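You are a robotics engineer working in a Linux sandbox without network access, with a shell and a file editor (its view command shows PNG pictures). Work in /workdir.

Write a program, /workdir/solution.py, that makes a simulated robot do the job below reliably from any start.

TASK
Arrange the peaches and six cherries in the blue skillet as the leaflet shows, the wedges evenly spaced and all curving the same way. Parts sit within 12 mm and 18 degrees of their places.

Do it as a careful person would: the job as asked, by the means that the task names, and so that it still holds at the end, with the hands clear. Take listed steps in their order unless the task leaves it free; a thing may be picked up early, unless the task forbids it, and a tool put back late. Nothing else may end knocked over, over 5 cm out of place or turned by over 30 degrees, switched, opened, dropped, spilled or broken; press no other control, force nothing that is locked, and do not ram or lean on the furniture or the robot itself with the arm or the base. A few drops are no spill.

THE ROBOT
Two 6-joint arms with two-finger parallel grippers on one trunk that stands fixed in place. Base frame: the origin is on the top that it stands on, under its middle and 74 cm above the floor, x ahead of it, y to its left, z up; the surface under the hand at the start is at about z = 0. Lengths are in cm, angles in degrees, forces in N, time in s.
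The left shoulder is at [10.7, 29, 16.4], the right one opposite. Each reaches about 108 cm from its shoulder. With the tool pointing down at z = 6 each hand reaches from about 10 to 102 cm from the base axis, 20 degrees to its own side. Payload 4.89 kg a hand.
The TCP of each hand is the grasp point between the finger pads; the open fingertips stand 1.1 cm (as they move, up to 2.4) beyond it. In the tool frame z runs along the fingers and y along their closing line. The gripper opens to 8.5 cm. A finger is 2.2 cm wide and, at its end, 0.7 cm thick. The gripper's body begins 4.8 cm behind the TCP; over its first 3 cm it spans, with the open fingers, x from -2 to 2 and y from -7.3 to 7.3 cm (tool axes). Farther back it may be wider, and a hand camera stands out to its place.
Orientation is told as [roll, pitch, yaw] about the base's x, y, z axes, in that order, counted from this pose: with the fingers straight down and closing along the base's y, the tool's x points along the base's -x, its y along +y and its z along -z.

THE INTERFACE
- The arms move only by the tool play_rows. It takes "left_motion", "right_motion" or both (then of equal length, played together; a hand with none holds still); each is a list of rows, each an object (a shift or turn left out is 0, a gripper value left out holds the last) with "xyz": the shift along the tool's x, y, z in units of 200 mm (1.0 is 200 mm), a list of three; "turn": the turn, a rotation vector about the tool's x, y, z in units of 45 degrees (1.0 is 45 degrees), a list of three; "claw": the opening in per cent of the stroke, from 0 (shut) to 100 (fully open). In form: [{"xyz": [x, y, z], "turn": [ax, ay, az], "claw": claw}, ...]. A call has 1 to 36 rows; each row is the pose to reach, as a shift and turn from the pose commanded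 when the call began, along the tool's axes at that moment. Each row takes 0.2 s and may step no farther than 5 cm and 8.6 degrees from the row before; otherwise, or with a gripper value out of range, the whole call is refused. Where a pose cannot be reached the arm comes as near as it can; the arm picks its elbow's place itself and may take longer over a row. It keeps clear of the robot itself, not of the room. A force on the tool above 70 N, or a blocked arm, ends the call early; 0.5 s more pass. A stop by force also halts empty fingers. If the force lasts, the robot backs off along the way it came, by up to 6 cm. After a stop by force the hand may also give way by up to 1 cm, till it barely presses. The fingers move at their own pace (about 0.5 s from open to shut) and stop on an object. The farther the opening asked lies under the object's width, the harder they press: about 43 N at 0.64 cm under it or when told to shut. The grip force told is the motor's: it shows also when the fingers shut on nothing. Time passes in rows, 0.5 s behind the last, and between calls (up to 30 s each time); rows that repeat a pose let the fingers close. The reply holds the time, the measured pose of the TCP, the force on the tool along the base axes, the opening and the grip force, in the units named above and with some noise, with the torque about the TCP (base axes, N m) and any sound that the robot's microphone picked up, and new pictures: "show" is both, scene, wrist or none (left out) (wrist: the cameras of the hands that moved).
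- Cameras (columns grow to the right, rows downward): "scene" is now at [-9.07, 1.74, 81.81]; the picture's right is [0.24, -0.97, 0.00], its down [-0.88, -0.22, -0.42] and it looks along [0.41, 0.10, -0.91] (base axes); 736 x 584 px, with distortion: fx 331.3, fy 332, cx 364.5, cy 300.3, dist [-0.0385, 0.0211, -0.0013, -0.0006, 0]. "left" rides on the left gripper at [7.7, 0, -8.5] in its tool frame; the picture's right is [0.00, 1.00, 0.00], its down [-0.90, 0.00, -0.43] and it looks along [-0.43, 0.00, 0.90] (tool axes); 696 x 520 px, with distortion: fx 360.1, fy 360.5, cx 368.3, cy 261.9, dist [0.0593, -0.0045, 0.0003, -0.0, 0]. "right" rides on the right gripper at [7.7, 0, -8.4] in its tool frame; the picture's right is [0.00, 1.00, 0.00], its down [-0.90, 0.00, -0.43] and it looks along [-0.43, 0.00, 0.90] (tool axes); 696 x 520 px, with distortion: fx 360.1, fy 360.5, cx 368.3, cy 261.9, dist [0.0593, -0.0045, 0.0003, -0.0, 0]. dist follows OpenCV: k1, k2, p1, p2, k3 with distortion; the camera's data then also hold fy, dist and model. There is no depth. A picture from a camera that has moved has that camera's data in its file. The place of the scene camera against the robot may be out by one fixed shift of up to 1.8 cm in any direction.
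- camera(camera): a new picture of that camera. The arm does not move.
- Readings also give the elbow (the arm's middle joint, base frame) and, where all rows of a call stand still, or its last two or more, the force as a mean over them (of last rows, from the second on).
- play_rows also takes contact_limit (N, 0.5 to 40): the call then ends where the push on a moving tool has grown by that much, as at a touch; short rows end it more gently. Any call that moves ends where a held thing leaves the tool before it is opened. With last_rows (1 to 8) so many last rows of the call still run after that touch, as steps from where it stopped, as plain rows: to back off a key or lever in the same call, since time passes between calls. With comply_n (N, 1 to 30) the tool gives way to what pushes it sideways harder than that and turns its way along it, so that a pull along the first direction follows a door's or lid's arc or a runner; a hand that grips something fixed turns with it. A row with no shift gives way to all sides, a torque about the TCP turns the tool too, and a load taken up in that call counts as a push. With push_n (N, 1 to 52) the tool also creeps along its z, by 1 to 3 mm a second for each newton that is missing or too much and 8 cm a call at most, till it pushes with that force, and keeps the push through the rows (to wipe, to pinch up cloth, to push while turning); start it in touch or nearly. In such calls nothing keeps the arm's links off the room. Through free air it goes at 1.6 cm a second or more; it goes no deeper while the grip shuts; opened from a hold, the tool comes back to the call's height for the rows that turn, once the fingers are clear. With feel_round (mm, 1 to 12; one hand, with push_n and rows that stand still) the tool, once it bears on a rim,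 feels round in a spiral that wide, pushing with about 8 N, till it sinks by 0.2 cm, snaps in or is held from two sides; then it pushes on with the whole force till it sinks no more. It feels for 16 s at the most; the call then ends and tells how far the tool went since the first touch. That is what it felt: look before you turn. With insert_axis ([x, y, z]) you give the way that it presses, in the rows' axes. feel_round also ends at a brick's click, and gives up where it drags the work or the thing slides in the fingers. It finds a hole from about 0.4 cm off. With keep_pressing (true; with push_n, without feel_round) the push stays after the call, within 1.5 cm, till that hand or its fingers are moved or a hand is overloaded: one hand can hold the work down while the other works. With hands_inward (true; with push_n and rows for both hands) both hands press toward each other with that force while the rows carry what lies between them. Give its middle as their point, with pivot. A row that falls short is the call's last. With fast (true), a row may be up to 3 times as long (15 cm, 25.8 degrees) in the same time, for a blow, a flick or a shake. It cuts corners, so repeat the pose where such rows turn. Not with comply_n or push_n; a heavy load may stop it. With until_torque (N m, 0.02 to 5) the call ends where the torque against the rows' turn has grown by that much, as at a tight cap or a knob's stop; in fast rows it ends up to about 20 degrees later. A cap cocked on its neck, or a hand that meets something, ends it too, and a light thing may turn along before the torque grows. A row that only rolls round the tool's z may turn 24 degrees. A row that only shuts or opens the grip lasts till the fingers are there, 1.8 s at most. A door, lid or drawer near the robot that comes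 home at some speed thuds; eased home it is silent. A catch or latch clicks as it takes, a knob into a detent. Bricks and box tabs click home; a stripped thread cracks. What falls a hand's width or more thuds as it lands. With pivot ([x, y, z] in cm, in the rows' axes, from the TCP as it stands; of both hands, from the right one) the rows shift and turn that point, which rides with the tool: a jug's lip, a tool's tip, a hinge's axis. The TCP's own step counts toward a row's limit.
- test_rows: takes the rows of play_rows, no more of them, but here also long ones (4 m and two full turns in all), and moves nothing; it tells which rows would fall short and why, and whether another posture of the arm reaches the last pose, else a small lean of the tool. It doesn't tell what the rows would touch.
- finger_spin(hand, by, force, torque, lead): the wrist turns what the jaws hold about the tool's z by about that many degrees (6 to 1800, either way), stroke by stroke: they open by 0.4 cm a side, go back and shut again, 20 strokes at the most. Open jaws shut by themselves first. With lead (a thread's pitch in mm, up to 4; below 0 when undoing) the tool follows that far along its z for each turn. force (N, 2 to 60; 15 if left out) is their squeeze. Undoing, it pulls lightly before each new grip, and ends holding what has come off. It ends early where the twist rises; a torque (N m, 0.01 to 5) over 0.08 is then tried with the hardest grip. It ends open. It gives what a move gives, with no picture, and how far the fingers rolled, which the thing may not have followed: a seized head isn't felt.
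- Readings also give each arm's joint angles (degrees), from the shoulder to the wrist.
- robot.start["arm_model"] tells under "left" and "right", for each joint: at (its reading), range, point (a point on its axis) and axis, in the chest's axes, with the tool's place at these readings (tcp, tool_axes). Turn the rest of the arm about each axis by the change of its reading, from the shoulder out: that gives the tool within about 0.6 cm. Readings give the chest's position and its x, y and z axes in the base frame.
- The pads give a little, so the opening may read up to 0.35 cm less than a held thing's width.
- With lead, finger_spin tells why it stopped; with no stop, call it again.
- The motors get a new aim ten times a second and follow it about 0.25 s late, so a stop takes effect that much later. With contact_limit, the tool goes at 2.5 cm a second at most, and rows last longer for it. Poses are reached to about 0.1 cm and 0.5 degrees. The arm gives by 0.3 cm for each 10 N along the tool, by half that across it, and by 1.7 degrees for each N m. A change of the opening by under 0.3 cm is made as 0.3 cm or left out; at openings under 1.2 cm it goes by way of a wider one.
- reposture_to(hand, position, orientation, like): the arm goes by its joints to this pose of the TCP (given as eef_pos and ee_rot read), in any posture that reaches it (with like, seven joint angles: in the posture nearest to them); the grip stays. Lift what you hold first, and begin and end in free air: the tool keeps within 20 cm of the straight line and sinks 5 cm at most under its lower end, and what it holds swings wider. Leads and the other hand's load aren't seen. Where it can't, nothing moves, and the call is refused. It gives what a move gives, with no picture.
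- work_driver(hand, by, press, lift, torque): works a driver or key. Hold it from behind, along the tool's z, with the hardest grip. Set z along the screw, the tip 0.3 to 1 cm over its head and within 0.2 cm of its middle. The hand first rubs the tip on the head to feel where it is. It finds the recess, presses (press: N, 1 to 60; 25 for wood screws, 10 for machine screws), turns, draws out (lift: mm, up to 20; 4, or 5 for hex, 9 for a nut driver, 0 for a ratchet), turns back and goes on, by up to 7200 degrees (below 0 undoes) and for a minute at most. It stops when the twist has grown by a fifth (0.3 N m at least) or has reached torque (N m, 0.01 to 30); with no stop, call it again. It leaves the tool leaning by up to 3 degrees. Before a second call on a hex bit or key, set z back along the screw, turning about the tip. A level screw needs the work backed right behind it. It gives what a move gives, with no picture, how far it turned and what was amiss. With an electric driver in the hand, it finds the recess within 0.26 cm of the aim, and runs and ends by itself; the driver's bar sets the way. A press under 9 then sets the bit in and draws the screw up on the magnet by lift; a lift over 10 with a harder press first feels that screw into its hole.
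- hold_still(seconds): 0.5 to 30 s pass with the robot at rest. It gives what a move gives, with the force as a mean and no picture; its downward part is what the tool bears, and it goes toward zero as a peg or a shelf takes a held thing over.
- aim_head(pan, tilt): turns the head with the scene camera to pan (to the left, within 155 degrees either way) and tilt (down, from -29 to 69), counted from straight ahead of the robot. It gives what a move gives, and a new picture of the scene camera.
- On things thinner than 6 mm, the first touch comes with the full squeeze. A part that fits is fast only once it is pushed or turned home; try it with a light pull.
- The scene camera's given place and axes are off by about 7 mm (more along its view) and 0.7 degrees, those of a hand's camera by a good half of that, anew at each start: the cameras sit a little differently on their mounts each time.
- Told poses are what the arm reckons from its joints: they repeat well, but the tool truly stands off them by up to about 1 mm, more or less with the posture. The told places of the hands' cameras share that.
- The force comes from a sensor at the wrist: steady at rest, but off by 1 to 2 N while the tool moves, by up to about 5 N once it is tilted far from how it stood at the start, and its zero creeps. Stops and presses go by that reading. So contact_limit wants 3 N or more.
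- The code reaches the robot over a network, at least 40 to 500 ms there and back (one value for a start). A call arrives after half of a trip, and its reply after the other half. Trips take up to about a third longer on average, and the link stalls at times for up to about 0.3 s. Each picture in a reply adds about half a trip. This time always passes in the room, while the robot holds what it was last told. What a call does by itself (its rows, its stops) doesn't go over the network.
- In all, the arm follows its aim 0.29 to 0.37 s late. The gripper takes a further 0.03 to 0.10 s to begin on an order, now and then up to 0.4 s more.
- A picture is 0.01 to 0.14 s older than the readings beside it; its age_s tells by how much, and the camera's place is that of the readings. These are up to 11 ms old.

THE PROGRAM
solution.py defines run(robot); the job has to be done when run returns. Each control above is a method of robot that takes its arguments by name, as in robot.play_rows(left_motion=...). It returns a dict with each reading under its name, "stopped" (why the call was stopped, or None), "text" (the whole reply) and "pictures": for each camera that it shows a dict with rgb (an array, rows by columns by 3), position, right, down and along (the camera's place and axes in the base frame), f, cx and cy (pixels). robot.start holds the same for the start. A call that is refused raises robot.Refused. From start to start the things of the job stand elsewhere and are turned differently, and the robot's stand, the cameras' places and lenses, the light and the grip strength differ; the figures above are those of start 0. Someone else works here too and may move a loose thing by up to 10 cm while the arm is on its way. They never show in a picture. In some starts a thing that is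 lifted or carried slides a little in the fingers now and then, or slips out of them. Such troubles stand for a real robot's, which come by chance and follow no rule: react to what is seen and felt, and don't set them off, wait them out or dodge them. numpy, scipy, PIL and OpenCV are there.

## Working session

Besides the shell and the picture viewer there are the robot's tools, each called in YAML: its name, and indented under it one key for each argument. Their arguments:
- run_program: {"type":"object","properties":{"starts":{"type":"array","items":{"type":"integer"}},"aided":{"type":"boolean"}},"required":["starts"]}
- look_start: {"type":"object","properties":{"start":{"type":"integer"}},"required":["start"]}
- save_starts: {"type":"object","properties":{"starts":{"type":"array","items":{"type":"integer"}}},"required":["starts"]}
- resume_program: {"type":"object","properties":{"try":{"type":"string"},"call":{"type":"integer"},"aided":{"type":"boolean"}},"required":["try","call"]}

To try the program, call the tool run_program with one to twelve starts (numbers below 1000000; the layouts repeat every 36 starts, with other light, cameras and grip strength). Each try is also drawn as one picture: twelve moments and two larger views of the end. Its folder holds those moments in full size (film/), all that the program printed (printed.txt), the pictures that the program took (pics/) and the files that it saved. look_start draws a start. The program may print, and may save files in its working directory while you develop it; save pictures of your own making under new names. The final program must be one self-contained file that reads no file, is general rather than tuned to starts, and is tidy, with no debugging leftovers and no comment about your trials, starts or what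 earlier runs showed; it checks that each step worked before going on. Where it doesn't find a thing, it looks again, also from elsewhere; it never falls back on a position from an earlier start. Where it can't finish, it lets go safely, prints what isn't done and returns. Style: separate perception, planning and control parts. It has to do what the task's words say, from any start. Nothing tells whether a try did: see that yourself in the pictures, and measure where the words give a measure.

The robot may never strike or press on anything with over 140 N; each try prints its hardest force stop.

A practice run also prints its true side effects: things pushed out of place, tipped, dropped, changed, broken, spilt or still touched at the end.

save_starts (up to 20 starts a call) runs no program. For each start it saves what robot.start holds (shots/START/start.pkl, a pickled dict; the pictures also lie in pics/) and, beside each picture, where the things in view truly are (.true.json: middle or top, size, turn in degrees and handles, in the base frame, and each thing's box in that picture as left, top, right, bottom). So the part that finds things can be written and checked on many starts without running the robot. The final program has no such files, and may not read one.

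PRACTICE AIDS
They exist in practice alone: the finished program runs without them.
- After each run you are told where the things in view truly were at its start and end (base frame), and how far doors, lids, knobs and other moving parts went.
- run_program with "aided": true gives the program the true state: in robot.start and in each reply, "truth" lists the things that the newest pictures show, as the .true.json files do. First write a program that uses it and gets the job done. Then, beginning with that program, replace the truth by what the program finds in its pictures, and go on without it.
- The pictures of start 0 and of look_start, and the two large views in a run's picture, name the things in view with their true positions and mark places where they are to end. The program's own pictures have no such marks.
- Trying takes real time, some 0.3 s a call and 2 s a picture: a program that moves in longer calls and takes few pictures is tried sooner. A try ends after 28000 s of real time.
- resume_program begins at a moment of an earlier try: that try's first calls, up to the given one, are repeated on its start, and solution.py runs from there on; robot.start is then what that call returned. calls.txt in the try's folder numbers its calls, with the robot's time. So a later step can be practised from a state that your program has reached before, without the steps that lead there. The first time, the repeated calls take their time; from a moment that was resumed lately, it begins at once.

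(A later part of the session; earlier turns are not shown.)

```bash
cd /workdir && cat src/30_pictures.py src/35_fruit.py
```

```text
# ======================================================================================
# Perception
# ======================================================================================

class Picture:
    """A camera's picture, with the means to go between its pixels and places in the room.

    `misfit` corrects the camera's told place: a shift and a rotation vector in its own axes.
    `white` is the colour that the pale worktop has for this camera.
    `hand` holds points on the fingertips, and on what they hold, in front of a hand's camera.
    """

    def __init__(self, data, misfit=None, white=None, hand=None):
        self.data, self.hand = data, hand
        misfit = np.zeros(6) if misfit is None else misfit
        told = np.column_stack([data['right'], data['down'], data['along']])
        self.position = data['position'] + told @ misfit[:3]
        self.axes = told @ Rotation.from_rotvec(misfit[3:], degrees=True).as_matrix()
        self.lens = np.array([[data['f'], 0, data['cx']], [0, data.get('fy', data['f']), data['cy']], [0, 0, 1]])
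        self.distortion = np.array(data.get('dist', np.zeros(5)), float)
        self.rgb = data['rgb']
        self.white = self.worktop_colour() if white is None else white

    @cached_property
    def colour(self):
        """The picture with the worktop's colour as (1, 1, 1)."""
        return cv2.GaussianBlur(np.float32(self.rgb / self.white), (0, 0), 0.7)

    def worktop_colour(self):
        colours = self.sample(np.float32(self.rgb), level_grid(WORKTOP, 0, 1.0)).reshape(-1, 3)
        colours = colours[colours.max(axis=1) < 250]
        return np.median(colours[colours.min(axis=1) >= np.median(colours.min(axis=1))], axis=0)

    def project(self, points):
        """The pixels of these points; far outside the picture for points that lie out of view."""
        local = (points - self.position) @ self.axes
        depth = np.maximum(local[..., 2], 1e-3)
        x, y = np.clip(local[..., 0] / depth, -2, 2), np.clip(local[..., 1] / depth, -2, 2)
        k1, k2, p1, p2, k3 = self.distortion
        r2 = x * x + y * y
        radial = 1 + r2 * (k1 + r2 * (k2 + r2 * k3))
        bent = np.stack([x * radial + 2 * p1 * x * y + p2 * (r2 + 2 * x * x),
                         y * radial + 2 * p2 * x * y + p1 * (r2 + 2 * y * y)], axis=-1)
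        return np.where((r2 < 3)[..., None], bent * np.diag(self.lens)[:2] + self.lens[:2, 2], -1000)

    def on_level(self, pixels, height):
        """The points at this height that the pixels show."""
        flat = cv2.undistortPoints(np.float64(pixels).reshape(-1, 1, 2), self.lens, self.distortion)[:, 0]
        rays = np.column_stack([flat, np.ones(len(flat))]) @ self.axes.T
        return self.position + rays * ((height - self.position[2]) / rays[:, 2])[:, None]

    def looks_down_on(self, point):
        """Whether the camera sees a point steeply enough to judge what lies there."""
        return apart(point, self.position) < 1.2 * (self.position[2] - point[2])

    def sample(self, image, points):
        """The values of an image at a two-dimensional array of points; NaN where out of view."""
        pixels = np.float32(self.project(points))
        return cv2.remap(image, pixels, None, cv2.INTER_LINEAR, borderValue=(math.nan,) * 4)


WORKTOP = (0, 70, -60, 60)
USUAL_MISFIT = np.array([0.3, 0.3, 0.7, 0.3, 0.3, 0.3])


def level_grid(bounds, height, spacing):
    x, y = np.meshgrid(np.arange(*bounds[:2], spacing), np.arange(*bounds[2:], spacing), indexing='ij')
    return np.dstack([x, y, np.full(x.shape, float(height))])


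def disc(inner, outer):
    """A kernel that takes the mean over a ring with these radii in pixels."""
    radius = np.hypot(*np.mgrid[-outer:outer + 1, -outer:outer + 1])
    ring = np.float32((radius >= inner) & (radius <= outer))
    return ring / ring.sum()


def blueness(picture):
    red, _, blue = cv2.split(picture.colour)
    return np.maximum(blue - 1.15 * red, 0)


# ---------------------------------------------------------------- the skillet

def spot_skillet(picture):
    """The rough middle of the skillet, as a warm-coloured disc in a dark ring; or None."""
    grid = level_grid(WORKTOP, RIM_HEIGHT - 0.5, 0.5)
    colour = picture.sample(picture.colour, grid)
    warm = np.float32(colour[..., 0] > 1.8 * colour[..., 2] + 0.05)
    dark = np.float32(colour[..., 0] < 0.3)
    score = cv2.filter2D(warm, -1, disc(0, 18)) * cv2.filter2D(dark, -1, disc(24, 27))
    best = np.unravel_index(np.argmax(score), score.shape)
    return grid[best] * [1, 1, 0] if score[best] > 0.25 else None


def rim_pixels(picture, centre, search):
    """The pixels where the skillet's inside meets its blue rim, sought round a rough middle."""
    radii = RIM_RADIUS + np.arange(-search, search + 0.5, 0.04)
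    points = centre + UP * RIM_HEIGHT + around(120)[:, None] * radii[:, None]
    blue = cv2.GaussianBlur(picture.sample(blueness(picture), points), (9, 1), 1.5)
    found = []
    for profile, line in zip(blue, points):
        if np.isnan(profile).any() or profile.max() < 0.07:
            continue
        first = np.argmax(profile > profile.max() / 2)
        if first > 0:
            share = (profile.max() / 2 - profile[first - 1]) / (profile[first] - profile[first - 1])
            found.append(line[first - 1] + share * (line[first] - line[first - 1]))
    return picture.project(np.reshape(found, (-1, 3)))


def rim_errors(picture, pixels, centre):
    return np.hypot(*(picture.on_level(pixels, RIM_HEIGHT)[:, :2] - centre[:2]).T) - RIM_RADIUS


def fit_rim(picture, centre, search):
    """The middle of the rim that is seen near a rough middle, or None if too little of it fits."""
    for width, tolerance in ((search, 0.4), (0.7, 0.15)):
        pixels = rim_pixels(picture, centre, width)
        if len(pixels) < 20:
            return None
        fit = least_squares(lambda xy: rim_errors(picture, pixels, xy), centre[:2], loss='cauchy', f_scale=tolerance)
        centre = np.append(fit.x, 0)
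    return centre if np.sum(np.abs(fit.fun) < 0.3) >= 20 else None


def find_handle(picture, centre):
    """The bearing of the skillet's handle, or None if the picture does not show it."""
    directions = around(720)
    points = centre + UP * HANDLE_HEIGHT + directions[:, None] * np.arange(15.5, 21, 0.25)[:, None]
    blue = picture.sample(blueness(picture), points)
    share = np.mean(blue > 0.06, axis=1)
    offsets = np.arange(-24, 25)
    windows = (np.arange(720)[:, None] + offsets) % 720
    scores = share[windows] @ np.where(np.abs(offsets) < 8, 1 / 15, np.where(np.abs(offsets) > 14, -1 / 20, 0))
    window = windows[np.argmax(scores)]
    if scores.max() < 0.7 or np.isnan(blue[window]).any():
        return None
    return bearing(share[window] @ directions[window])


def calibrate(views, centre):
    """A hand camera's misfit and the skillet's middle, from several views of the rim."""
    misfit = np.zeros(6)
    for search in (1.5, 0.6):
        pictures = [Picture(view.data, misfit, view.white) for view in views]
        rims = [(picture, rim_pixels(picture, centre, search)) for picture in pictures]

        def errors(x):
            parts = [rim_errors(Picture(picture.data, x[:6], picture.white), pixels, x[6:])
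                     for picture, pixels in rims if len(pixels)]
            return np.concatenate([search * np.arctan(part / search * 4) / 0.4 for part in parts] + [x[:6] / USUAL_MISFIT])

        fit = least_squares(errors, np.r_[misfit, centre[:2]])
        misfit, centre = fit.x[:6], np.append(fit.x[6:], 0)
    return misfit, centre


# ---------------------------------------------------------------- the trays

def find_trays(picture):
    """The corners of the green trays, as far as the picture shows them."""
    spacing = 0.15
    grid = level_grid(WORKTOP, TRAY_RIM_HEIGHT, spacing)
    red, green, blue = cv2.split(picture.sample(picture.colour, grid))
    mask = np.uint8((green > 1.12 * red + 0.02) & (green > 1.04 * blue))
    mask = cv2.morphologyEx(mask, cv2.MORPH_OPEN, np.ones((3, 3)))
    mask = cv2.morphologyEx(mask, cv2.MORPH_CLOSE, np.ones((7, 7)))
    trays = []
    for contour in cv2.findContours(mask, cv2.RETR_EXTERNAL, cv2.CHAIN_APPROX_SIMPLE)[0]:
        if cv2.contourArea(contour) * spacing ** 2 > 50:
            corners = cv2.boxPoints(cv2.minAreaRect(contour))[:, ::-1] * spacing + grid[0, 0, :2]
            trays.append(np.column_stack([corners, np.zeros(4)]))
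    return trays


# ---------------------------------------------------------------- the fruit

def cherry_votes(picture):
    """For each pixel, from 1 where it has a cherry's colour to -1 where it has not."""
    red, green, blue = cv2.split(picture.colour)
    purple = ((red + blue) / 2 - green) / (red + 0.05)
    votes = np.minimum((purple - 0.17) / 0.04, (red - np.maximum(green, blue) - 0.03) / 0.03)
    return with_glints(np.clip(votes, -1, 1), picture, widest=0.5)


def peach_votes(picture):
    """For each pixel, from 1 where it has a peach's colour to -1 where it has not.

    Peach is yellower than the caramel. A sheen adds white light, which leaves the hue of the
    squared colours as it is; where the sheen washes the colour out, a pixel says little.
    """
    red, green, blue = cv2.split(picture.colour)
    hue = (green ** 2 - blue ** 2) / np.maximum(red ** 2 - blue ** 2, 1e-3)
    plain = np.minimum((green - (red + blue) / 2 - 0.011) / 0.015, (red - blue - 0.14) / 0.05)
    shiny = np.minimum.reduce([(hue - 0.36) / 0.025, (red - blue - 0.2) / 0.05, (0.8 * red - blue) / 0.04])
    not_green = np.where(picture.rgb[..., 0] > 245, 1, (red - green) / 0.04)
    pale = np.clip((green - 0.35) / 0.25, 0, 1) * (red > green - 0.1)
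    votes = np.clip(np.minimum(np.maximum(plain, shiny), not_green), 0.7 * pale - 1, 1)
    return with_glints(votes, picture, widest=1.3)


def with_glints(votes, picture, widest):
    """The votes with bright gaps of up to this width, and the small holes in patches, counted for the colour."""
    scale = picture.lens[0, 0] / picture.position[2]
    size = 2 * round(widest * scale / 2) + 1
    patches = np.uint8(votes > 0.5)
    bridged = cv2.morphologyEx(patches, cv2.MORPH_CLOSE, cv2.getStructuringElement(cv2.MORPH_ELLIPSE, (size, size)))
    patches |= bridged & (picture.colour[..., 0] > 0.95) & (picture.colour[..., 0] > picture.colour[..., 1] - 0.2)
    _, gaps, facts, _ = cv2.connectedComponentsWithStats(1 - patches, connectivity=4)
    small = facts[:, cv2.CC_STAT_AREA] < (3 * widest * scale) ** 2
    return np.where((patches > 0) | small[gaps], np.maximum(votes, 0.7), votes)


def hull_mask(shape, pixels):
    return cv2.fillConvexPoly(np.zeros(shape[:2], np.uint8), cv2.convexHull(np.int32(pixels)), 1) > 0


def open_view(picture, skillet, inside):
    """Where the picture shows the skillet's inside, or else what lies outside it, without the hand in the way."""
    height, width = shape = picture.rgb.shape[:2]
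    rim = picture.project(skillet.centre + around(90) * RIM_RADIUS + UP * RIM_HEIGHT)
    foot = picture.project(skillet.centre + around(90) * CARAMEL_RADIUS)
    area = hull_mask(shape, rim) if inside else ~hull_mask(shape, np.vstack([rim, foot]))
    tips = picture.project(picture.hand)
    sides = [[x, y] for x in (0, width) for y in (0.7 * height, height)]
    return area & ~hull_mask(shape, np.vstack([tips, sides]))


class Evidence:
    """The votes of one picture for fruit of a kind's colour; they are 0 where it shows nothing."""

    def __init__(self, picture, kind, skillet, inside):
        self.picture, self.shown = picture, open_view(picture, skillet, inside)
        self.votes = (cherry_votes if kind is CHERRY else peach_votes)(picture) * self.shown
        self.unexplained = self.votes.copy()

    def cover(self, piece):
        """The window of the picture round a piece, the piece's silhouette in it, and its whole area."""
        pixels = self.picture.project(piece.surface)
        low = np.int32(pixels.min(axis=(0, 1)))
        size = np.minimum(np.int32(pixels.max(axis=(0, 1))) + 2 - low, 400)
        mask = np.zeros(size[::-1], np.uint8)
        rings = np.int32((pixels - low) * 16)
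        for first in range(0, len(rings) - 1, 3):
            cv2.fillConvexPoly(mask, cv2.convexHull(rings[first:first + 4].reshape(-1, 2)), 1, cv2.LINE_8, 4)
        (left, top), (right, bottom) = np.clip([low, low + size], 0, self.shown.shape[::-1])
        inner = mask[max(top - low[1], 0):, max(left - low[0], 0):][:bottom - top, :right - left]
        return np.s_[top:bottom, left:right], inner > 0, max(cv2.countNonZero(mask), 1)

    def pixel_size(self, point):
        return max((point - self.picture.position) @ self.picture.axes[:, 2], 1.0) / self.picture.lens[0, 0]

    def gain(self, piece):
        """The square centimetres of fruit that a piece would explain, less those that speak against it."""
        window, mask, _ = self.cover(piece)
        return self.unexplained[window][mask].sum() * self.pixel_size(piece.at) ** 2

    def share_shown(self, piece):
        window, mask, area = self.cover(piece)
        return self.shown[window][mask].sum() / area

    def agreement(self, piece):
        """The mean vote on as much of the piece as is shown."""
        window, mask, _ = self.cover(piece)
        return self.votes[window][mask].sum() / max(self.shown[window][mask].sum(), 1)

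    def leave_to_explain(self, pieces):
        self.unexplained = self.votes.copy()
        for piece in pieces:
            window, mask, _ = self.cover(piece)
            self.unexplained[window][mask] = np.minimum(self.votes[window][mask], 0)

    def thick_spots(self, height, least):
        """Points at a height under the middles of unexplained patches that are at least so thick."""
        depth = cv2.distanceTransform(np.uint8(self.unexplained > 0.3), cv2.DIST_L2, 3)
        rows, columns = np.nonzero((depth > 2.5) & (depth == cv2.dilate(depth, np.ones((21, 21)))))
        if not len(rows):
            return []
        points = self.picture.on_level(np.column_stack([columns, rows]), height)
        return [(2 * radius * self.pixel_size(point), point) for radius, point in zip(depth[rows, columns], points)
                if 2 * radius * self.pixel_size(point) > least and self.picture.looks_down_on(point)]


def climb(piece, views, steps, rounds):
    """Move a piece by ever smaller steps to where it explains the most. Returns its gain and the piece."""
    def moved(piece, change):
        at = piece.at + turn(UP, piece.yaw) @ change[:3]
        return replace(piece, at=at, yaw=piece.yaw + change[3], roll=piece.roll + change[4], pitch=piece.pitch + change[5])

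    changes = np.diag(steps)[np.nonzero(steps)]
    changes = np.vstack([changes, -changes])
    best, floor = sum(view.gain(piece) for view in views), piece.at[2] - 1e-6
    for _ in range(12 * rounds):
        before = best
        for change in changes:
            trial = moved(piece, change)
            gain = sum(view.gain(trial) for view in views) if trial.at[2] > floor else -math.inf
            if gain > best:
                best, piece = gain, trial
        if best == before:
            changes, rounds = changes / 2, rounds - 1
            if not rounds:
                break
    return best, piece


def fit_flat(piece, views, step, rounds):
    return climb(piece, views, step * np.array([1, 1, 0, 18 * (piece.kind is WEDGE), 0, 0]), rounds)


def fit_freely(piece, views):
    """The best fit of a piece that may be propped up or turned over; it takes more than one view."""
    steps = np.array([0.5, 0.5, 0.5, 12, 20, 12]) * ([1, 1, 1, 0, 0, 0] if piece.kind is CHERRY else 1)
    rolls = {WEDGE: range(-115, 245, 45), HALF: (0, 180), CHERRY: (0,)}[piece.kind]
    fits = [climb(replace(piece, roll=roll, pitch=0.0, propped=True), views, steps, 3) for roll in rolls]
    return max(fits, key=lambda fit: fit[0])


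def fit_at(spot, kind, views, world):
    """The gain and the piece of a kind that best explains a thick spot."""
    at = np.append(spot[:2], world.support_at(spot, kind))
    fits = [fit_flat(Piece(kind, at, yaw), views, 0.8, 2) for yaw in range(0, 360, 45 if kind is WEDGE else 360)]
    fits = [fit_flat(piece, views, 0.2, 2) for _, piece in sorted(fits, key=lambda fit: -fit[0])[:3]]
    return max(fits, key=lambda fit: fit[0])


def settle(piece, views, world):
    """A piece's exact place, and how it lies if it does not seem to lie flat."""
    floor = np.append(piece.at[:2], world.support_at(piece.at, piece.kind))
    gain, piece = fit_flat(replace(piece, at=floor), views, 0.15, 3)
    if min(view.agreement(piece) for view in views) < 0.85:
        others = [fit_freely(piece, views)]
        for roll, swing in product(BOAT_ROLLS, (0, 180)) if piece.kind is WEDGE else ():
            boat_gain, boat = fit_flat(replace(piece, yaw=piece.yaw + swing, roll=roll), views, 0.6, 4)
            others.append((boat_gain * 1.06, boat))
        other_gain, other = max(others, key=lambda fit: fit[0])
        if other_gain > 1.15 * gain:
            return other
    return piece


def explain(views, world, kinds, wanted):
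    """The pieces of these kinds that explain the views' patches, the thickest patch first."""
    pieces, tried = [], []
    while len(tried) < 30:
        spots = [spot for view in views for spot in view.thick_spots(TRAY_FLOOR + 1, 0.9)
                 if wanted(spot[1]) and all(apart(spot[1], other) > 0.8 for other in tried)]
        if not spots:
            break
        _, spot = max(spots, key=lambda spot: spot[0])
        tried.append(spot)
        fits = [fit_at(spot, kind, views, world) for kind in kinds]
        fits = [(gain, piece) for gain, piece in fits if gain > piece.kind.least_area * len(views)]
        if fits:
            pieces.append(max(fits, key=lambda fit: fit[0])[1])
            kinds = (WEDGE,) if pieces[-1].kind is HALF else kinds
        for view in views:
            view.leave_to_explain(pieces)
    for index, piece in enumerate(pieces):
        for view in views:
            view.leave_to_explain(pieces[:index] + pieces[index + 1:])
        pieces[index] = settle(piece, views, world)
    return pieces


def find_pieces(pictures, world):
    """The world's pieces, with those that all of these pictures show found anew. There is but one half."""
    found, kept = [], []
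    for inside, kinds in product((True, False), ((HALF, WEDGE), (CHERRY,))):
        views = [Evidence(picture, kinds[0], world.skillet, inside) for picture in pictures]

        def shown(piece):
            return all(view.picture.looks_down_on(piece.at) and view.share_shown(piece) > 0.75 for view in views)

        def believable(piece):
            return shown(piece) and (world.on_a_dish(piece.at) or min(view.agreement(piece) for view in views) > 0.4)

        def wanted(point):
            return world.in_skillet(point) == inside and world.may_hold_fruit(point)

        sought = [kind for kind in kinds if kind is not HALF or all(piece.kind is not HALF for piece in found + kept)]
        found += filter(believable, explain(views, replace(world, pieces=found), sought, wanted))
        kept += [piece for piece in world.pieces
                 if piece.kind in kinds and world.in_skillet(piece.at) == inside and not shown(piece)]
    return found + [piece for piece in kept if not replace(world, pieces=found).nearest(piece.kind, piece.at, 1.2)]


def follow(picture, world, piece):
    """A piece as one picture shows it at about its known place; None if it does not lie so there."""
    view = Evidence(picture, piece.kind, world.skillet, world.in_skillet(piece.at))
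    if view.share_shown(piece) < 0.6:
        return piece
    view.leave_to_explain([other for other in world.pieces
                           if other is not piece and (other.kind is CHERRY) == (piece.kind is CHERRY)])
    _, now = fit_flat(piece, [view], 0.5, 4)
    return now if view.agreement(now) > piece.kind.least_agreement else None
```

```bash
cd /workdir && cat src/40_planning.py
```

```text
# ======================================================================================
# Planning
# ======================================================================================

TRAVEL_HEIGHT = 11.0
FINGER_HALF_WIDTH, FINGER_THICKNESS = 1.1, 0.7
OPEN, SHUT = 8.5, 0.0


# ---------------------------------------------------------------- the arms' reach

class Kinematics:
    """An arm's joints, from the robot's own model of it, in the posture that it starts in."""

    def __init__(self, model, chest):
        moving = [i for i, (low, high) in enumerate(model['range']) if high > low]
        self.zero = np.array(model['at'])[moving]
        self.limits = np.array(model['range'])[moving] + np.outer([5, 5, 6, 5, 5, 5], [1, -1])
        self.points = np.array(model['point'])[moving] + chest
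        axes = np.array(model['axis'])[moving]
        self.axes = axes / np.linalg.norm(axes, axis=1)[:, None]
        self.tool = Pose(np.array(model['tcp']) + chest, np.array(model['tool_axes']).T)
        self.base = self.points[0] * [1, 1, 0]

    def forward(self, joints):
        """The tool's pose, and a point on and the direction of each joint's axis."""
        R, shift, points, axes = np.eye(3), np.zeros(3), [], []
        for point, axis, angle in zip(self.points, self.axes, joints - self.zero):
            point, axis = R @ point + shift, R @ axis
            points.append(point)
            axes.append(axis)
            step = turn(axis, angle)
            R, shift = step @ R, step @ (shift - point) + point
        return Pose(R @ self.tool.p + shift, R @ self.tool.R), np.array(points), np.array(axes)

    def solve(self, pose):
        """The joint angles for a pose, whatever their limits; None if there are none."""
        joints = self.zero.copy()
        joints[0] += wrap(bearing(pose.p - self.base) - bearing(self.tool.p - self.base)) * self.axes[0, 2]
        for _ in range(30):
            now, points, axes = self.forward(joints)
            error = np.r_[pose.p - now.p, 30 * (now.back - pose.back)]
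            if np.linalg.norm(error) < 0.05:
                roll = pose.R[:, 0] @ now.R[:, :2]
                joints[-1] = wrap(joints[-1] + bearing(roll) * np.sign(axes[-1] @ now.R[:, 2]))
                return joints
            jacobian = np.vstack([np.cross(axes, now.p - points).T, 30 * np.cross(axes, -now.back).T])[:, :-1]
            step = np.degrees(np.linalg.solve(jacobian.T @ jacobian + np.eye(5), jacobian.T @ error))
            joints[:-1] += step * min(1, 30 / np.abs(step).max())
        return None

    def leeway(self, pose, gap=WEDGE.open_gap):
        """About how far the hand is from the end of a joint or from its own shoulder; below zero beyond."""
        joints = self.solve(pose)
        if joints is None:
            return -10.0
        to_ends = np.minimum(joints - self.limits[:, 0], self.limits[:, 1] - joints).min()
        column, shoulder = self.forward(joints)[1][:2]
        housing = np.vstack([np.linspace(column, column + 1.1 * (shoulder - column), 4), self.base + UP * 7])
        return min(to_ends / 2, clearance(pose, gap, housing) - 8.0)

    def leeway_down_to(self, pose):
        return min(self.leeway(pose), self.leeway(hover(pose)))

    def outward(self, point):
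        return bearing(point - self.base)

    def eased(self, pose, gap=WEDGE.open_gap):
        """The pose, shifted away from the arm's base if that gives the hand the leeway that it lacks."""
        shifted = (pose.shifted(distance * heading(self.outward(pose.p))) for distance in range(0, 15, 3))
        return next((other for other in shifted if self.leeway(other, gap) > 1), pose)

    def between(self, a, b):
        """Poses on a straight line from a to b that spin the way round that the wrist allows."""
        from_joints, to_joints = self.solve(a), self.solve(b)
        spin = wrap(b.spin - a.spin)
        if from_joints is not None and to_joints is not None:
            change = (to_joints - from_joints) * np.sign(self.axes[:, 2])
            spin += 360 * round((change[0] + change[-1] - spin) / 360)
        count = max(1, math.ceil(abs(spin) / 40), math.ceil(apart(a.p, b.p) / 12))
        poses = []
        for share in np.arange(1, count + 1) / count:
            back = a.back + (b.back - a.back) * share
            axes = tipping(back / np.linalg.norm(back)) @ tool_axes(a.spin + spin * share)
            poses.append(Pose(a.p + (b.p - a.p) * share, axes))
        return poses

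    def route(self, a, b, height):
        """A way from a to b that goes up, across at a height, and down. It keeps off the arm's shoulder."""
        across = [hover(a, height), *self.between(hover(a, height), hover(b, height))]
        return [hover(a), *map(self.eased, [hover(a), *across, hover(b)]), hover(b), b]


def hover(pose, height=TRAVEL_HEIGHT):
    return pose.raised(max(0.0, height - pose.p[2]))


# ---------------------------------------------------------------- the hand's shape

def fingertip(gap):
    """How far the fingertips stand beyond the TCP at this opening; they swing on links."""
    link = 5.715
    return 2.4 - link + math.sqrt(link ** 2 - (gap / 2 - 0.5) ** 2)


def hand_boxes(gap):
    """The half of the hand at +y, as boxes (least x, y, z, most x, y, z) in the tool's axes."""
    pad, tip, side = gap / 2, fingertip(gap), FINGER_HALF_WIDTH
    return np.array([[-side, pad, tip - 0.8, side, pad + FINGER_THICKNESS, tip],
                     [-side, pad, tip - 4.4, side, pad + 1.3, tip - 0.8],
                     [-1.4, pad, tip - 7.0, 1.4, pad + 3.1, tip - 4.4],
                     [-2.0, -1, -10.0, 2.0, 6.2 + 0.13 * gap, -5.6],
                     [-4.5, -1, -30.0, 4.5, 4.5, -8.0],
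                     [4.0, -1, -12.5, 10.2, 2.5, -7.0]])


def clearance(pose, gap, points):
    """The least distance from the hand to these points; below zero where they lie inside it."""
    local = (points - pose.p) @ pose.R
    local[:, 1] = np.abs(local[:, 1])
    boxes = hand_boxes(gap)[:, None]
    beyond = np.maximum(boxes[..., :3] - local, local - boxes[..., 3:])
    distances = np.linalg.norm(np.maximum(beyond, 0), axis=-1) + np.minimum(beyond.max(axis=-1), 0)
    return distances.min(initial=10.0)


def standing(point, R, gap):
    """The pose in which the fingertips stand on either side of a point, the lowest corner level with it."""
    middle = point - R[:, 2] * fingertip(gap)
    return Pose(np.append(middle[:2], point[2] - fingertip_corners(R, gap)[:, 2].min()), R)


def fingertip_corners(R, gap):
    """The eight corners of the two fingertips, from the TCP."""
    return np.array([[x, side * (gap / 2 + y), fingertip(gap)] for x in (-FINGER_HALF_WIDTH, FINGER_HALF_WIDTH)
                     for side in (-1, 1) for y in (0, FINGER_THICKNESS)]) @ R.T


# ---------------------------------------------------------------- what is in the way

class Obstacles:
    """Points on all that a hand must keep off. The leaflet is taken to lean back from right behind the dishes."""

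    def __init__(self, world):
        centre, handle = world.skillet.centre, heading(world.skillet.handle)
        wall = [centre + around(120) * radius + UP * height for radius, height in
                ((CARAMEL_RADIUS, 1.3), (12.6, 2.9), (13.2, RIM_HEIGHT + 0.3),
                 (RIM_RADIUS + RIM_WIDTH, RIM_HEIGHT + 0.3), (RIM_RADIUS, 2.5))]
        grip = [centre + np.outer(np.arange(RIM_RADIUS, HANDLE_REACH, 0.8), handle) + np.cross(UP, handle) * side
                + UP * height for side in (-1.6, 0, 1.6) for height in (2.5, HANDLE_TOP)]
        rims = [along_outline(tray + 0.5 * np.sign(tray.mean(axis=0) - tray), 0.6) + UP * (TRAY_RIM_HEIGHT - 0.1)
                for tray in world.trays]
        self.dishes = np.vstack(wall + grip + rims)
        self.pieces = {piece: piece.points for piece in world.pieces}
        far_side = world.far_side()
        self.leaflet = np.vstack([far_side + X_AXIS * (0.5 + 0.38 * height) + UP * height for height in range(2, 27, 3)])

    def near(self, point, moved, within=14):
        """The points near a place, but for those of the piece that is being moved."""
        points = np.vstack([self.dishes] + [surface for piece, surface in self.pieces.items() if piece is not moved])
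        return points[np.hypot(*(points - point)[:, :2].T) < within]

    def room_for(self, piece, moved):
        """How far a piece would lie from all else, up to 5 cm; below zero where it would overlap something."""
        points, outline = self.near(piece.at, moved, within=8), convex_outline(piece.points)
        points = points[(points[:, 2] > piece.at[2] + 0.1) & (points[:, 2] < piece.points[:, 2].max() + 0.5)]
        normals = outward_normals(outline)
        return (points @ normals.T - np.sum(outline * normals, axis=1)).max(axis=1).min(initial=5.0)

    def cost(self, pose, gap, moved):
        """How tight it is for the hand here; infinite if it does not fit."""
        room, room_behind = clearance(pose, gap, self.near(pose.p, moved)), clearance(pose, gap, self.leaflet)
        if min(room, room_behind) < -0.35:
            return math.inf
        return 3 * max(0.0, 0.7 - room) + max(0.0, 1 - room_behind)


# ---------------------------------------------------------------- grasps

@dataclass(frozen=True)
class Hold:
    """How the jaws stand to a piece. Their spin and the bearing of their tilt count from its yaw."""
    spin: float
    tilt: float
    toward: float
    cost: float = 0.0


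WEDGE_HOLDS = [Hold(0, 26, 90), Hold(180, 26, 90, cost=0.3)]
ROUND_HOLDS = [Hold(0, tilt, 0, cost=tilt / 15) for tilt in (0, 10, 20, 30, 38)]


def grasp_pose(piece, hold, gap):
    """The pose in which the jaws, at this opening, stand round a piece.

    A wedge would squirt out of upright jaws, so they lean toward its back, with the lower
    fingertip on the floor. Round fruit is taken at its widest.
    """
    R = tool_axes(piece.yaw + hold.spin, hold.tilt, piece.yaw + hold.toward)
    if piece.kind is WEDGE:
        return standing(piece.at + 0.3 * heading(piece.yaw + 90), R, gap)
    height, depth = (2.2, 1.0) if piece.kind is HALF else (0.9, 0.45)
    tilt = math.radians(hold.tilt)
    depth = min(depth, (height - 0.15 - FINGER_HALF_WIDTH * math.sin(tilt)) / math.cos(tilt))
    return Pose(piece.at + UP * height - R[:, 2] * (fingertip(piece.kind.held_gap) - depth), R)


@dataclass(eq=False)
class Stance:
    """A way to stand the jaws round a piece or its place, turned as `piece` is."""
    piece: Piece
    hold: Hold
    pose: Pose
    cost: float


def holds_for(piece):
    return WEDGE_HOLDS if piece.kind is WEDGE else ROUND_HOLDS


def either_way(piece):
    """The piece, and a boat also as it is described from its other side."""
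    if not piece.is_boat:
        return [piece]
    return [piece, replace(piece, yaw=piece.yaw + 180, roll=2 * BOAT_ROLLS[0] - piece.roll)]


# ---------------------------------------------------------------- strokes with the fingertips

SWIVEL_TILT, SWIVEL_LAG, SWIVEL_STEP = 18, 28, 42
SLIDING_RADIUS = 2.6  # the larger, the less a pushed wedge turns
SCOOP_GAP, SCOOP_TILT, SCOOP_THROW = 5.0, 30, 3.7
SCOOP_PATH = [(-2.0, 1.45), (0.8, 1.45), (-0.7, 1.45), (-0.7, 0.1), (0.9, 0.1), (1.5, 0.5), (2.2, 1.1), (3.0, 1.4)]


@dataclass(eq=False)
class Stroke:
    """The poses that take the fingertips against a piece, and how the piece should lie afterwards.

    The jaws are wider by `slack` on their way down and up.
    """
    poses: list
    gap: float
    outcome: Piece
    slack: float = 0.0
    cost: float = 0.0

    @property
    def key_poses(self):
        return self.poses[0], self.poses[len(self.poses) // 2], self.poses[-1]


@dataclass(eq=False)
class Push:
    """A straight push from a point on a piece's outline, where `inward` points into the piece."""
    contact: np.ndarray
    inward: np.ndarray
    shift: np.ndarray
    outcome: Piece


def contacts(piece):
    """Points round the foot of a piece, each with the direction into it."""
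    outline = convex_outline(piece.points[piece.points[:, 2] < piece.at[2] + 1.2])
    ends = np.cumsum(np.linalg.norm(np.roll(outline, -1, axis=0) - outline, axis=1))
    for distance in (np.arange(14) + 0.5) * ends[-1] / 14:
        side = np.searchsorted(ends, distance)
        inward = -outward_normals(outline)[side]
        yield outline[(side + 1) % len(outline)] + (ends[side] - distance) * np.cross(UP, inward), inward


def ever_longer_pushes(piece, contact, inward, slant):
    """Pushes at a slant to the outline, for as long as the fingertip would not slide off."""
    step, at, turned = 0.5 * heading(bearing(inward) + slant), piece.at, 0.0
    for count in range(1, 9):
        lever = turn(UP, turned) @ (contact - piece.at) * [1, 1, 0] * (piece.kind is WEDGE)
        swing = np.cross(lever, step)[2] / (SLIDING_RADIUS ** 2 + lever @ lever)
        at, turned = at + step - swing * np.cross(UP, lever), turned + math.degrees(swing)
        if abs(turned - slant) > 40:
            return
        if count % 2 == 0:
            yield Push(contact, inward, step * count, replace(piece, at=at, yaw=piece.yaw + turned))


def push_stroke(piece, push, R):
    """A push with shut fingers that are set as R; None if not their tips would meet the piece."""
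    corners = fingertip_corners(R, SHUT)
    ahead = corners @ push.inward
    leading, lowest = corners[ahead > ahead.max() - 0.2].mean(axis=0), corners[:, 2].min()
    touch = Pose(push.contact + UP * (piece.at[2] + 0.15) - [*leading[:2], lowest], R)
    end = touch.shifted(push.shift)
    if leading[2] - lowest > 0.6 or clearance(touch, SHUT, piece.points) < -0.1 \
            or clearance(end, SHUT, push.outcome.points) < -0.4:
        return None
    unseen = push.inward @ R[:, 0] < -0.5
    return Stroke([touch.shifted(-0.7 * push.inward), touch, end, end.shifted(-0.5 * push.inward)], SHUT, push.outcome,
                  cost=10 * (1 + R[2, 2]) + 0.7 * unseen)


def swivel_stroke(wedge, angle, lean, spin):
    """The jaws stand loosely round a wedge and turn it where it lies; it lags behind them.

    The hand leans toward the horn that moves away from the wedge's back, or by `lean` more toward the back.
    """
    sense, roll = np.sign(angle), SWIVEL_TILT * math.sin(math.radians(lean))
    gap, middle = 2.7 - 0.029 * roll, [0.4 * sense, 0.1 + 0.008 * roll, 0.15]
    poses = [standing(wedge.at + turn(UP, yaw) @ middle, tool_axes(yaw + spin, SWIVEL_TILT, yaw + 90 + sense * (90 - lean)), gap)
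             for yaw in wedge.yaw + np.linspace(0, angle + sense * SWIVEL_LAG, 11)]
    return Stroke(poses, gap, replace(wedge, yaw=wedge.yaw + angle), slack=1.0)


def scoop_stroke(boat, spin):
    """The lower finger heels a boat over, gets under its raised edge and rolls it onto a cut face."""
    R, forward = tool_axes(boat.yaw + spin, SCOOP_TILT, boat.yaw + 90), heading(boat.yaw - 90)
    corners = np.array(sorted(fingertip_corners(R, SCOOP_GAP), key=lambda corner: corner[2]))
    pad_edge = np.append(corners[2:4, :2].mean(axis=0), corners[0, 2])
    poses = [Pose(boat.at + forward * distance + UP * height - pad_edge, R) for distance, height in SCOOP_PATH]
    return Stroke(poses, SCOOP_GAP, Piece(WEDGE, boat.at + SCOOP_THROW * forward, boat.yaw), cost=boat.roll < BOAT_ROLLS[0])


# ---------------------------------------------------------------- choices

class Planner:
    """Chooses grasps and strokes for one arm. `can_go` asks the robot whether the arm gets through some poses."""

    def __init__(self, world, kinematics, can_go):
        self.world, self.kinematics, self.can_go = world, kinematics, can_go
        self.obstacles = Obstacles(world)
        self.wedge_holds = WEDGE_HOLDS
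        self.checked = {}

    def in_reach(self, poses, leeway=-0.7):
        return all(self.kinematics.leeway_down_to(pose) > leeway for pose in poses) and self.can_go(poses)

    def view(self, point, height, spin):
        """An upright pose about over a point, spun as near as can be to the spin asked; or None."""
        for lift, change in product((0, 5, 10), sorted(range(-180, 180, 20), key=abs)):
            pose = self.kinematics.eased(Pose(np.append(point[:2], height + lift), tool_axes(spin + change)), OPEN)
            if clearance(pose, OPEN, self.obstacles.leaflet) > 0 and self.in_reach([pose], leeway=1):
                return pose
        return None

    # ------------------------------------------------------------ taking and setting down

    def stances(self, piece, hold, gap, moved, yaw_slack=(0,)):
        """The stances with this hold that fit, the best first. Round fruit may be taken from any side."""
        if piece.kind is WEDGE:
            options = [(replace(side, yaw=side.yaw + slack), abs(slack) / 3 + 2 * (side.roll < BOAT_ROLLS[0]))
                       for side in either_way(piece) for slack in yaw_slack]
        else:
            outward = self.kinematics.outward(piece.at)
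            options = [(replace(piece, yaw=outward + spin), abs(spin) / 300) for spin in range(-180, 180, 15)]
        found = []
        for turned, extra in options:
            pose = grasp_pose(turned, hold, gap)
            found.append(Stance(turned, hold, pose, extra + self.obstacles.cost(pose, gap, moved)))
        return sorted((stance for stance in found if stance.cost < math.inf), key=lambda stance: stance.cost)

    def first_in_reach(self, stances, leeway=-0.7):
        """The first stance that the arm gets to with a little to spare, both downward and toward its base."""
        def margins(pose):
            return [pose, pose.raised(-0.7), pose.shifted(-0.5 * heading(self.kinematics.outward(pose.p)))]

        return next((stance for stance in stances if self.in_reach(margins(stance.pose), leeway)), None)

    def pick_stance(self, piece, hold):
        if (piece, hold) not in self.checked:
            stances = [] if piece.propped else self.stances(piece, hold, piece.kind.open_gap, piece)
            self.checked[piece, hold] = self.first_in_reach(stances, leeway=0.0)
        return self.checked[piece, hold]

    def place_stance(self, place, hold, moved):
        if self.obstacles.room_for(place, moved) < -0.1:
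            return None
        return self.first_in_reach(self.stances(place, hold, place.kind.release_gap, moved, (0, -3, 3, -6, 6)))

    def aim_at(self, places):
        """Count only on those holds of a wedge with which one of these places can be served."""
        self.wedge_holds = [hold for hold in WEDGE_HOLDS if any(
            place.kind is WEDGE and self.place_stance(place, hold, None) for place in places)] or WEDGE_HOLDS

    def order(self, places, unfilled, pieces):
        """The unfilled places, each with the pieces to try for it, in the order to serve them.

        A piece that lies on a place goes there. Next come the places that allow only one hold,
        while there is still a choice of pieces. Places and pieces far from the arm's base go first.
        """
        pieces = sorted(pieces, key=lambda piece: -apart(piece.at, self.kinematics.base))
        ranked = []
        for index in unfilled:
            place = places[index]
            lying_there = [piece for piece in pieces if apart(piece.at, place.at) < 2.5]
            holds = sum(self.kinematics.leeway_down_to(stance.pose) > 0 for hold in WEDGE_HOLDS if place.kind is WEDGE
                        for stance in self.stances(place, hold, WEDGE.release_gap, None))
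            rank = not lying_there, holds, -apart(place.at, self.kinematics.base)
            ranked.append((rank, index, lying_there or pieces))
        return [(index, pieces) for _, index, pieces in sorted(ranked, key=lambda entry: entry[0])]

    def transfer(self, pieces, place):
        """The piece to bring to a place and the stance to take it in; None if none can be brought."""
        for piece in pieces:
            best, least = None, math.inf
            for hold in holds_for(piece):
                pick = hold.cost < least and self.pick_stance(piece, hold)
                put = pick and self.place_stance(place, hold, piece)
                if put and hold.cost + pick.cost + put.cost < least:
                    best, least = (piece, pick), hold.cost + pick.cost + put.cost
            if best:
                return best
        return None

    def free_spots(self, piece):
        """The roomiest spots on the trays; for a boat, which needs much room, also in the skillet."""
        grid = level_grid(WORKTOP, 0, 1.5).reshape(-1, 3)
        rooms = []
        for spot in grid:
            if self.world.on_a_dish(spot, -3.5) and (piece.is_boat or not self.world.in_skillet(spot)):
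                nearest = min((apart(point, spot) for point in self.obstacles.near(spot, piece, 6)), default=6)
                rooms.append((nearest - apart(spot, piece.at) / 30, spot + UP * self.world.floor_at(spot)))
        return [spot for _, spot in sorted(rooms, key=lambda room: -room[0]) if self.kinematics.leeway(
            Pose(spot + UP * 3, tool_axes(0, 20, self.kinematics.outward(spot)))) > 0][:40]

    def parking(self, piece):
        """The stances to take a piece and to set it down where it has room; or None."""
        picks = [pick for hold in holds_for(piece) if (pick := self.pick_stance(piece, hold))]
        if not picks:
            return None
        pick = min(picks, key=lambda pick: pick.cost + pick.hold.cost)
        swings = sorted(range(-180, 180, 30), key=abs) if piece.kind is WEDGE else (0,)
        for spot, swing in product(self.free_spots(piece), swings):
            place = replace(pick.piece, at=spot, yaw=pick.piece.yaw + swing)
            if self.obstacles.room_for(place, piece) > 0.5 and self.shortfall(place, piece) < 0.7:
                stances = self.stances(place, pick.hold, piece.kind.open_gap, piece)
                put = self.first_in_reach([stance for stance in stances if stance.piece.roll == place.roll
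                                           and (piece.kind is not WEDGE or stance.piece.yaw == place.yaw)], leeway=0.5)
                if put and (not piece.is_boat or self.scoop(place, piece, spare=0.8)):
                    return pick, put
        return None

    # ------------------------------------------------------------ turning and pushing

    def shortfall(self, piece, moved):
        """How much the best grasp of a piece lacks in reach and in room, were the piece to lie flat."""
        flat = Piece(piece.kind, np.append(piece.at[:2], self.world.floor_at(piece.at)), piece.yaw)
        if piece.kind is WEDGE:
            grasps = [(replace(flat, yaw=side.yaw), hold) for side in either_way(piece) for hold in self.wedge_holds]
        else:
            outward = self.kinematics.outward(piece.at)
            grasps = [(replace(flat, yaw=outward + spin), ROUND_HOLDS[2]) for spin in range(-90, 90, 30)]
        near, gap, lacks = self.obstacles.near(piece.at, moved), piece.kind.open_gap, []
        for turned, hold in grasps:
            pose = grasp_pose(turned, hold, gap)
            room = min(clearance(pose, gap, near), clearance(pose, gap, self.obstacles.leaflet))
            lacks.append(2 * max(0.0, 0.4 - room) + max(0.0, 1.5 - self.kinematics.leeway_down_to(pose)))
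        crowding = max(0.0, 1.5 - self.obstacles.room_for(flat, moved))
        return min(lacks) + crowding * (0.3 if piece.lies_flat else 1.5)

    def easiest(self, strokes, moved):
        """Of these strokes, the one with the most room and leeway that the arm can make; or None."""
        costs = {}
        for stroke in filter(None, strokes):
            gaps = [stroke.gap + stroke.slack] + [stroke.gap] * len(stroke.poses)
            cost = stroke.cost + max(self.obstacles.cost(pose, gap, moved) for pose, gap in zip(stroke.poses, gaps))
            if cost < 4.5 and (leeway := min(map(self.kinematics.leeway, stroke.key_poses))) > 0:
                costs[stroke] = cost + max(0.0, 1.5 - leeway)
        return next((stroke for stroke in sorted(costs, key=costs.get)[:6] if self.in_reach(stroke.key_poses, 0.0)), None)

    def scoop(self, boat, moved, spare=-0.3):
        """The stroke that lays a boat flat, if there is room for it; or None."""
        strokes = []
        for side, spin in product(either_way(boat), (0, 180)):
            stroke = scoop_stroke(side, spin)
            halfway = replace(side, at=(side.at + stroke.outcome.at) / 2)
            if min(self.obstacles.room_for(piece, moved) for piece in (halfway, stroke.outcome)) > spare:
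                strokes.append(replace(stroke, cost=stroke.cost + min(1.5, self.shortfall(stroke.outcome, moved))))
        return self.easiest(strokes, moved)

    def swivel(self, wedge, least_gain):
        """A stroke that turns a wedge toward where it is better to be taken, by so much; or None."""
        enough = self.shortfall(wedge, wedge) - least_gain
        snug = min(-0.3, self.obstacles.room_for(wedge, wedge) - 0.1)
        costs = {}
        for sense in (-1, 1):
            for angle in range(20 * sense, 190 * sense, 10 * sense):
                turned = replace(wedge, yaw=wedge.yaw + angle)
                if self.obstacles.room_for(turned, wedge) < snug:
                    break
                if (shortfall := self.shortfall(turned, wedge)) < enough:
                    step = angle / math.ceil(abs(angle) / SWIVEL_STEP)
                    costs[step] = min(costs.get(step, math.inf), shortfall + abs(angle) / 60)
        strokes = (self.easiest([swivel_stroke(wedge, step, lean, spin) for lean in (0, 30, 60, 90) for spin in (0, 180)], wedge)
                   for step in sorted(costs, key=costs.get))
        return next(filter(None, strokes), None)

    def nudge(self, piece, least_gain):
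        """The push that does most to make a piece fit to be taken, if it gains so much; or None."""
        enough = self.shortfall(piece, piece) - least_gain
        snug = min(0.1, self.obstacles.room_for(piece, piece) - 0.1)
        costs = {}
        for (contact, inward), slant in product(contacts(piece), (-30, 0, 30) if piece.kind is WEDGE else (0,)):
            for push in ever_longer_pushes(piece, contact, inward, slant):
                if self.obstacles.room_for(push.outcome, piece) < snug:
                    break
                if (shortfall := self.shortfall(push.outcome, piece)) < enough:
                    costs[push] = shortfall + 0.04 * np.linalg.norm(push.shift)
        outward = self.kinematics.outward(piece.at)
        leans = [(0, outward)] + [(tilt, outward + toward) for tilt in (18, 35) for toward in range(0, 360, 45)]
        strokes = (self.easiest([push_stroke(piece, push, tool_axes(bearing(push.inward) + spin, *lean))
                                 for lean in leans for spin in range(0, 360, 45)], piece)
                   for push in sorted(costs, key=costs.get))
        return next(filter(None, strokes), None)
```

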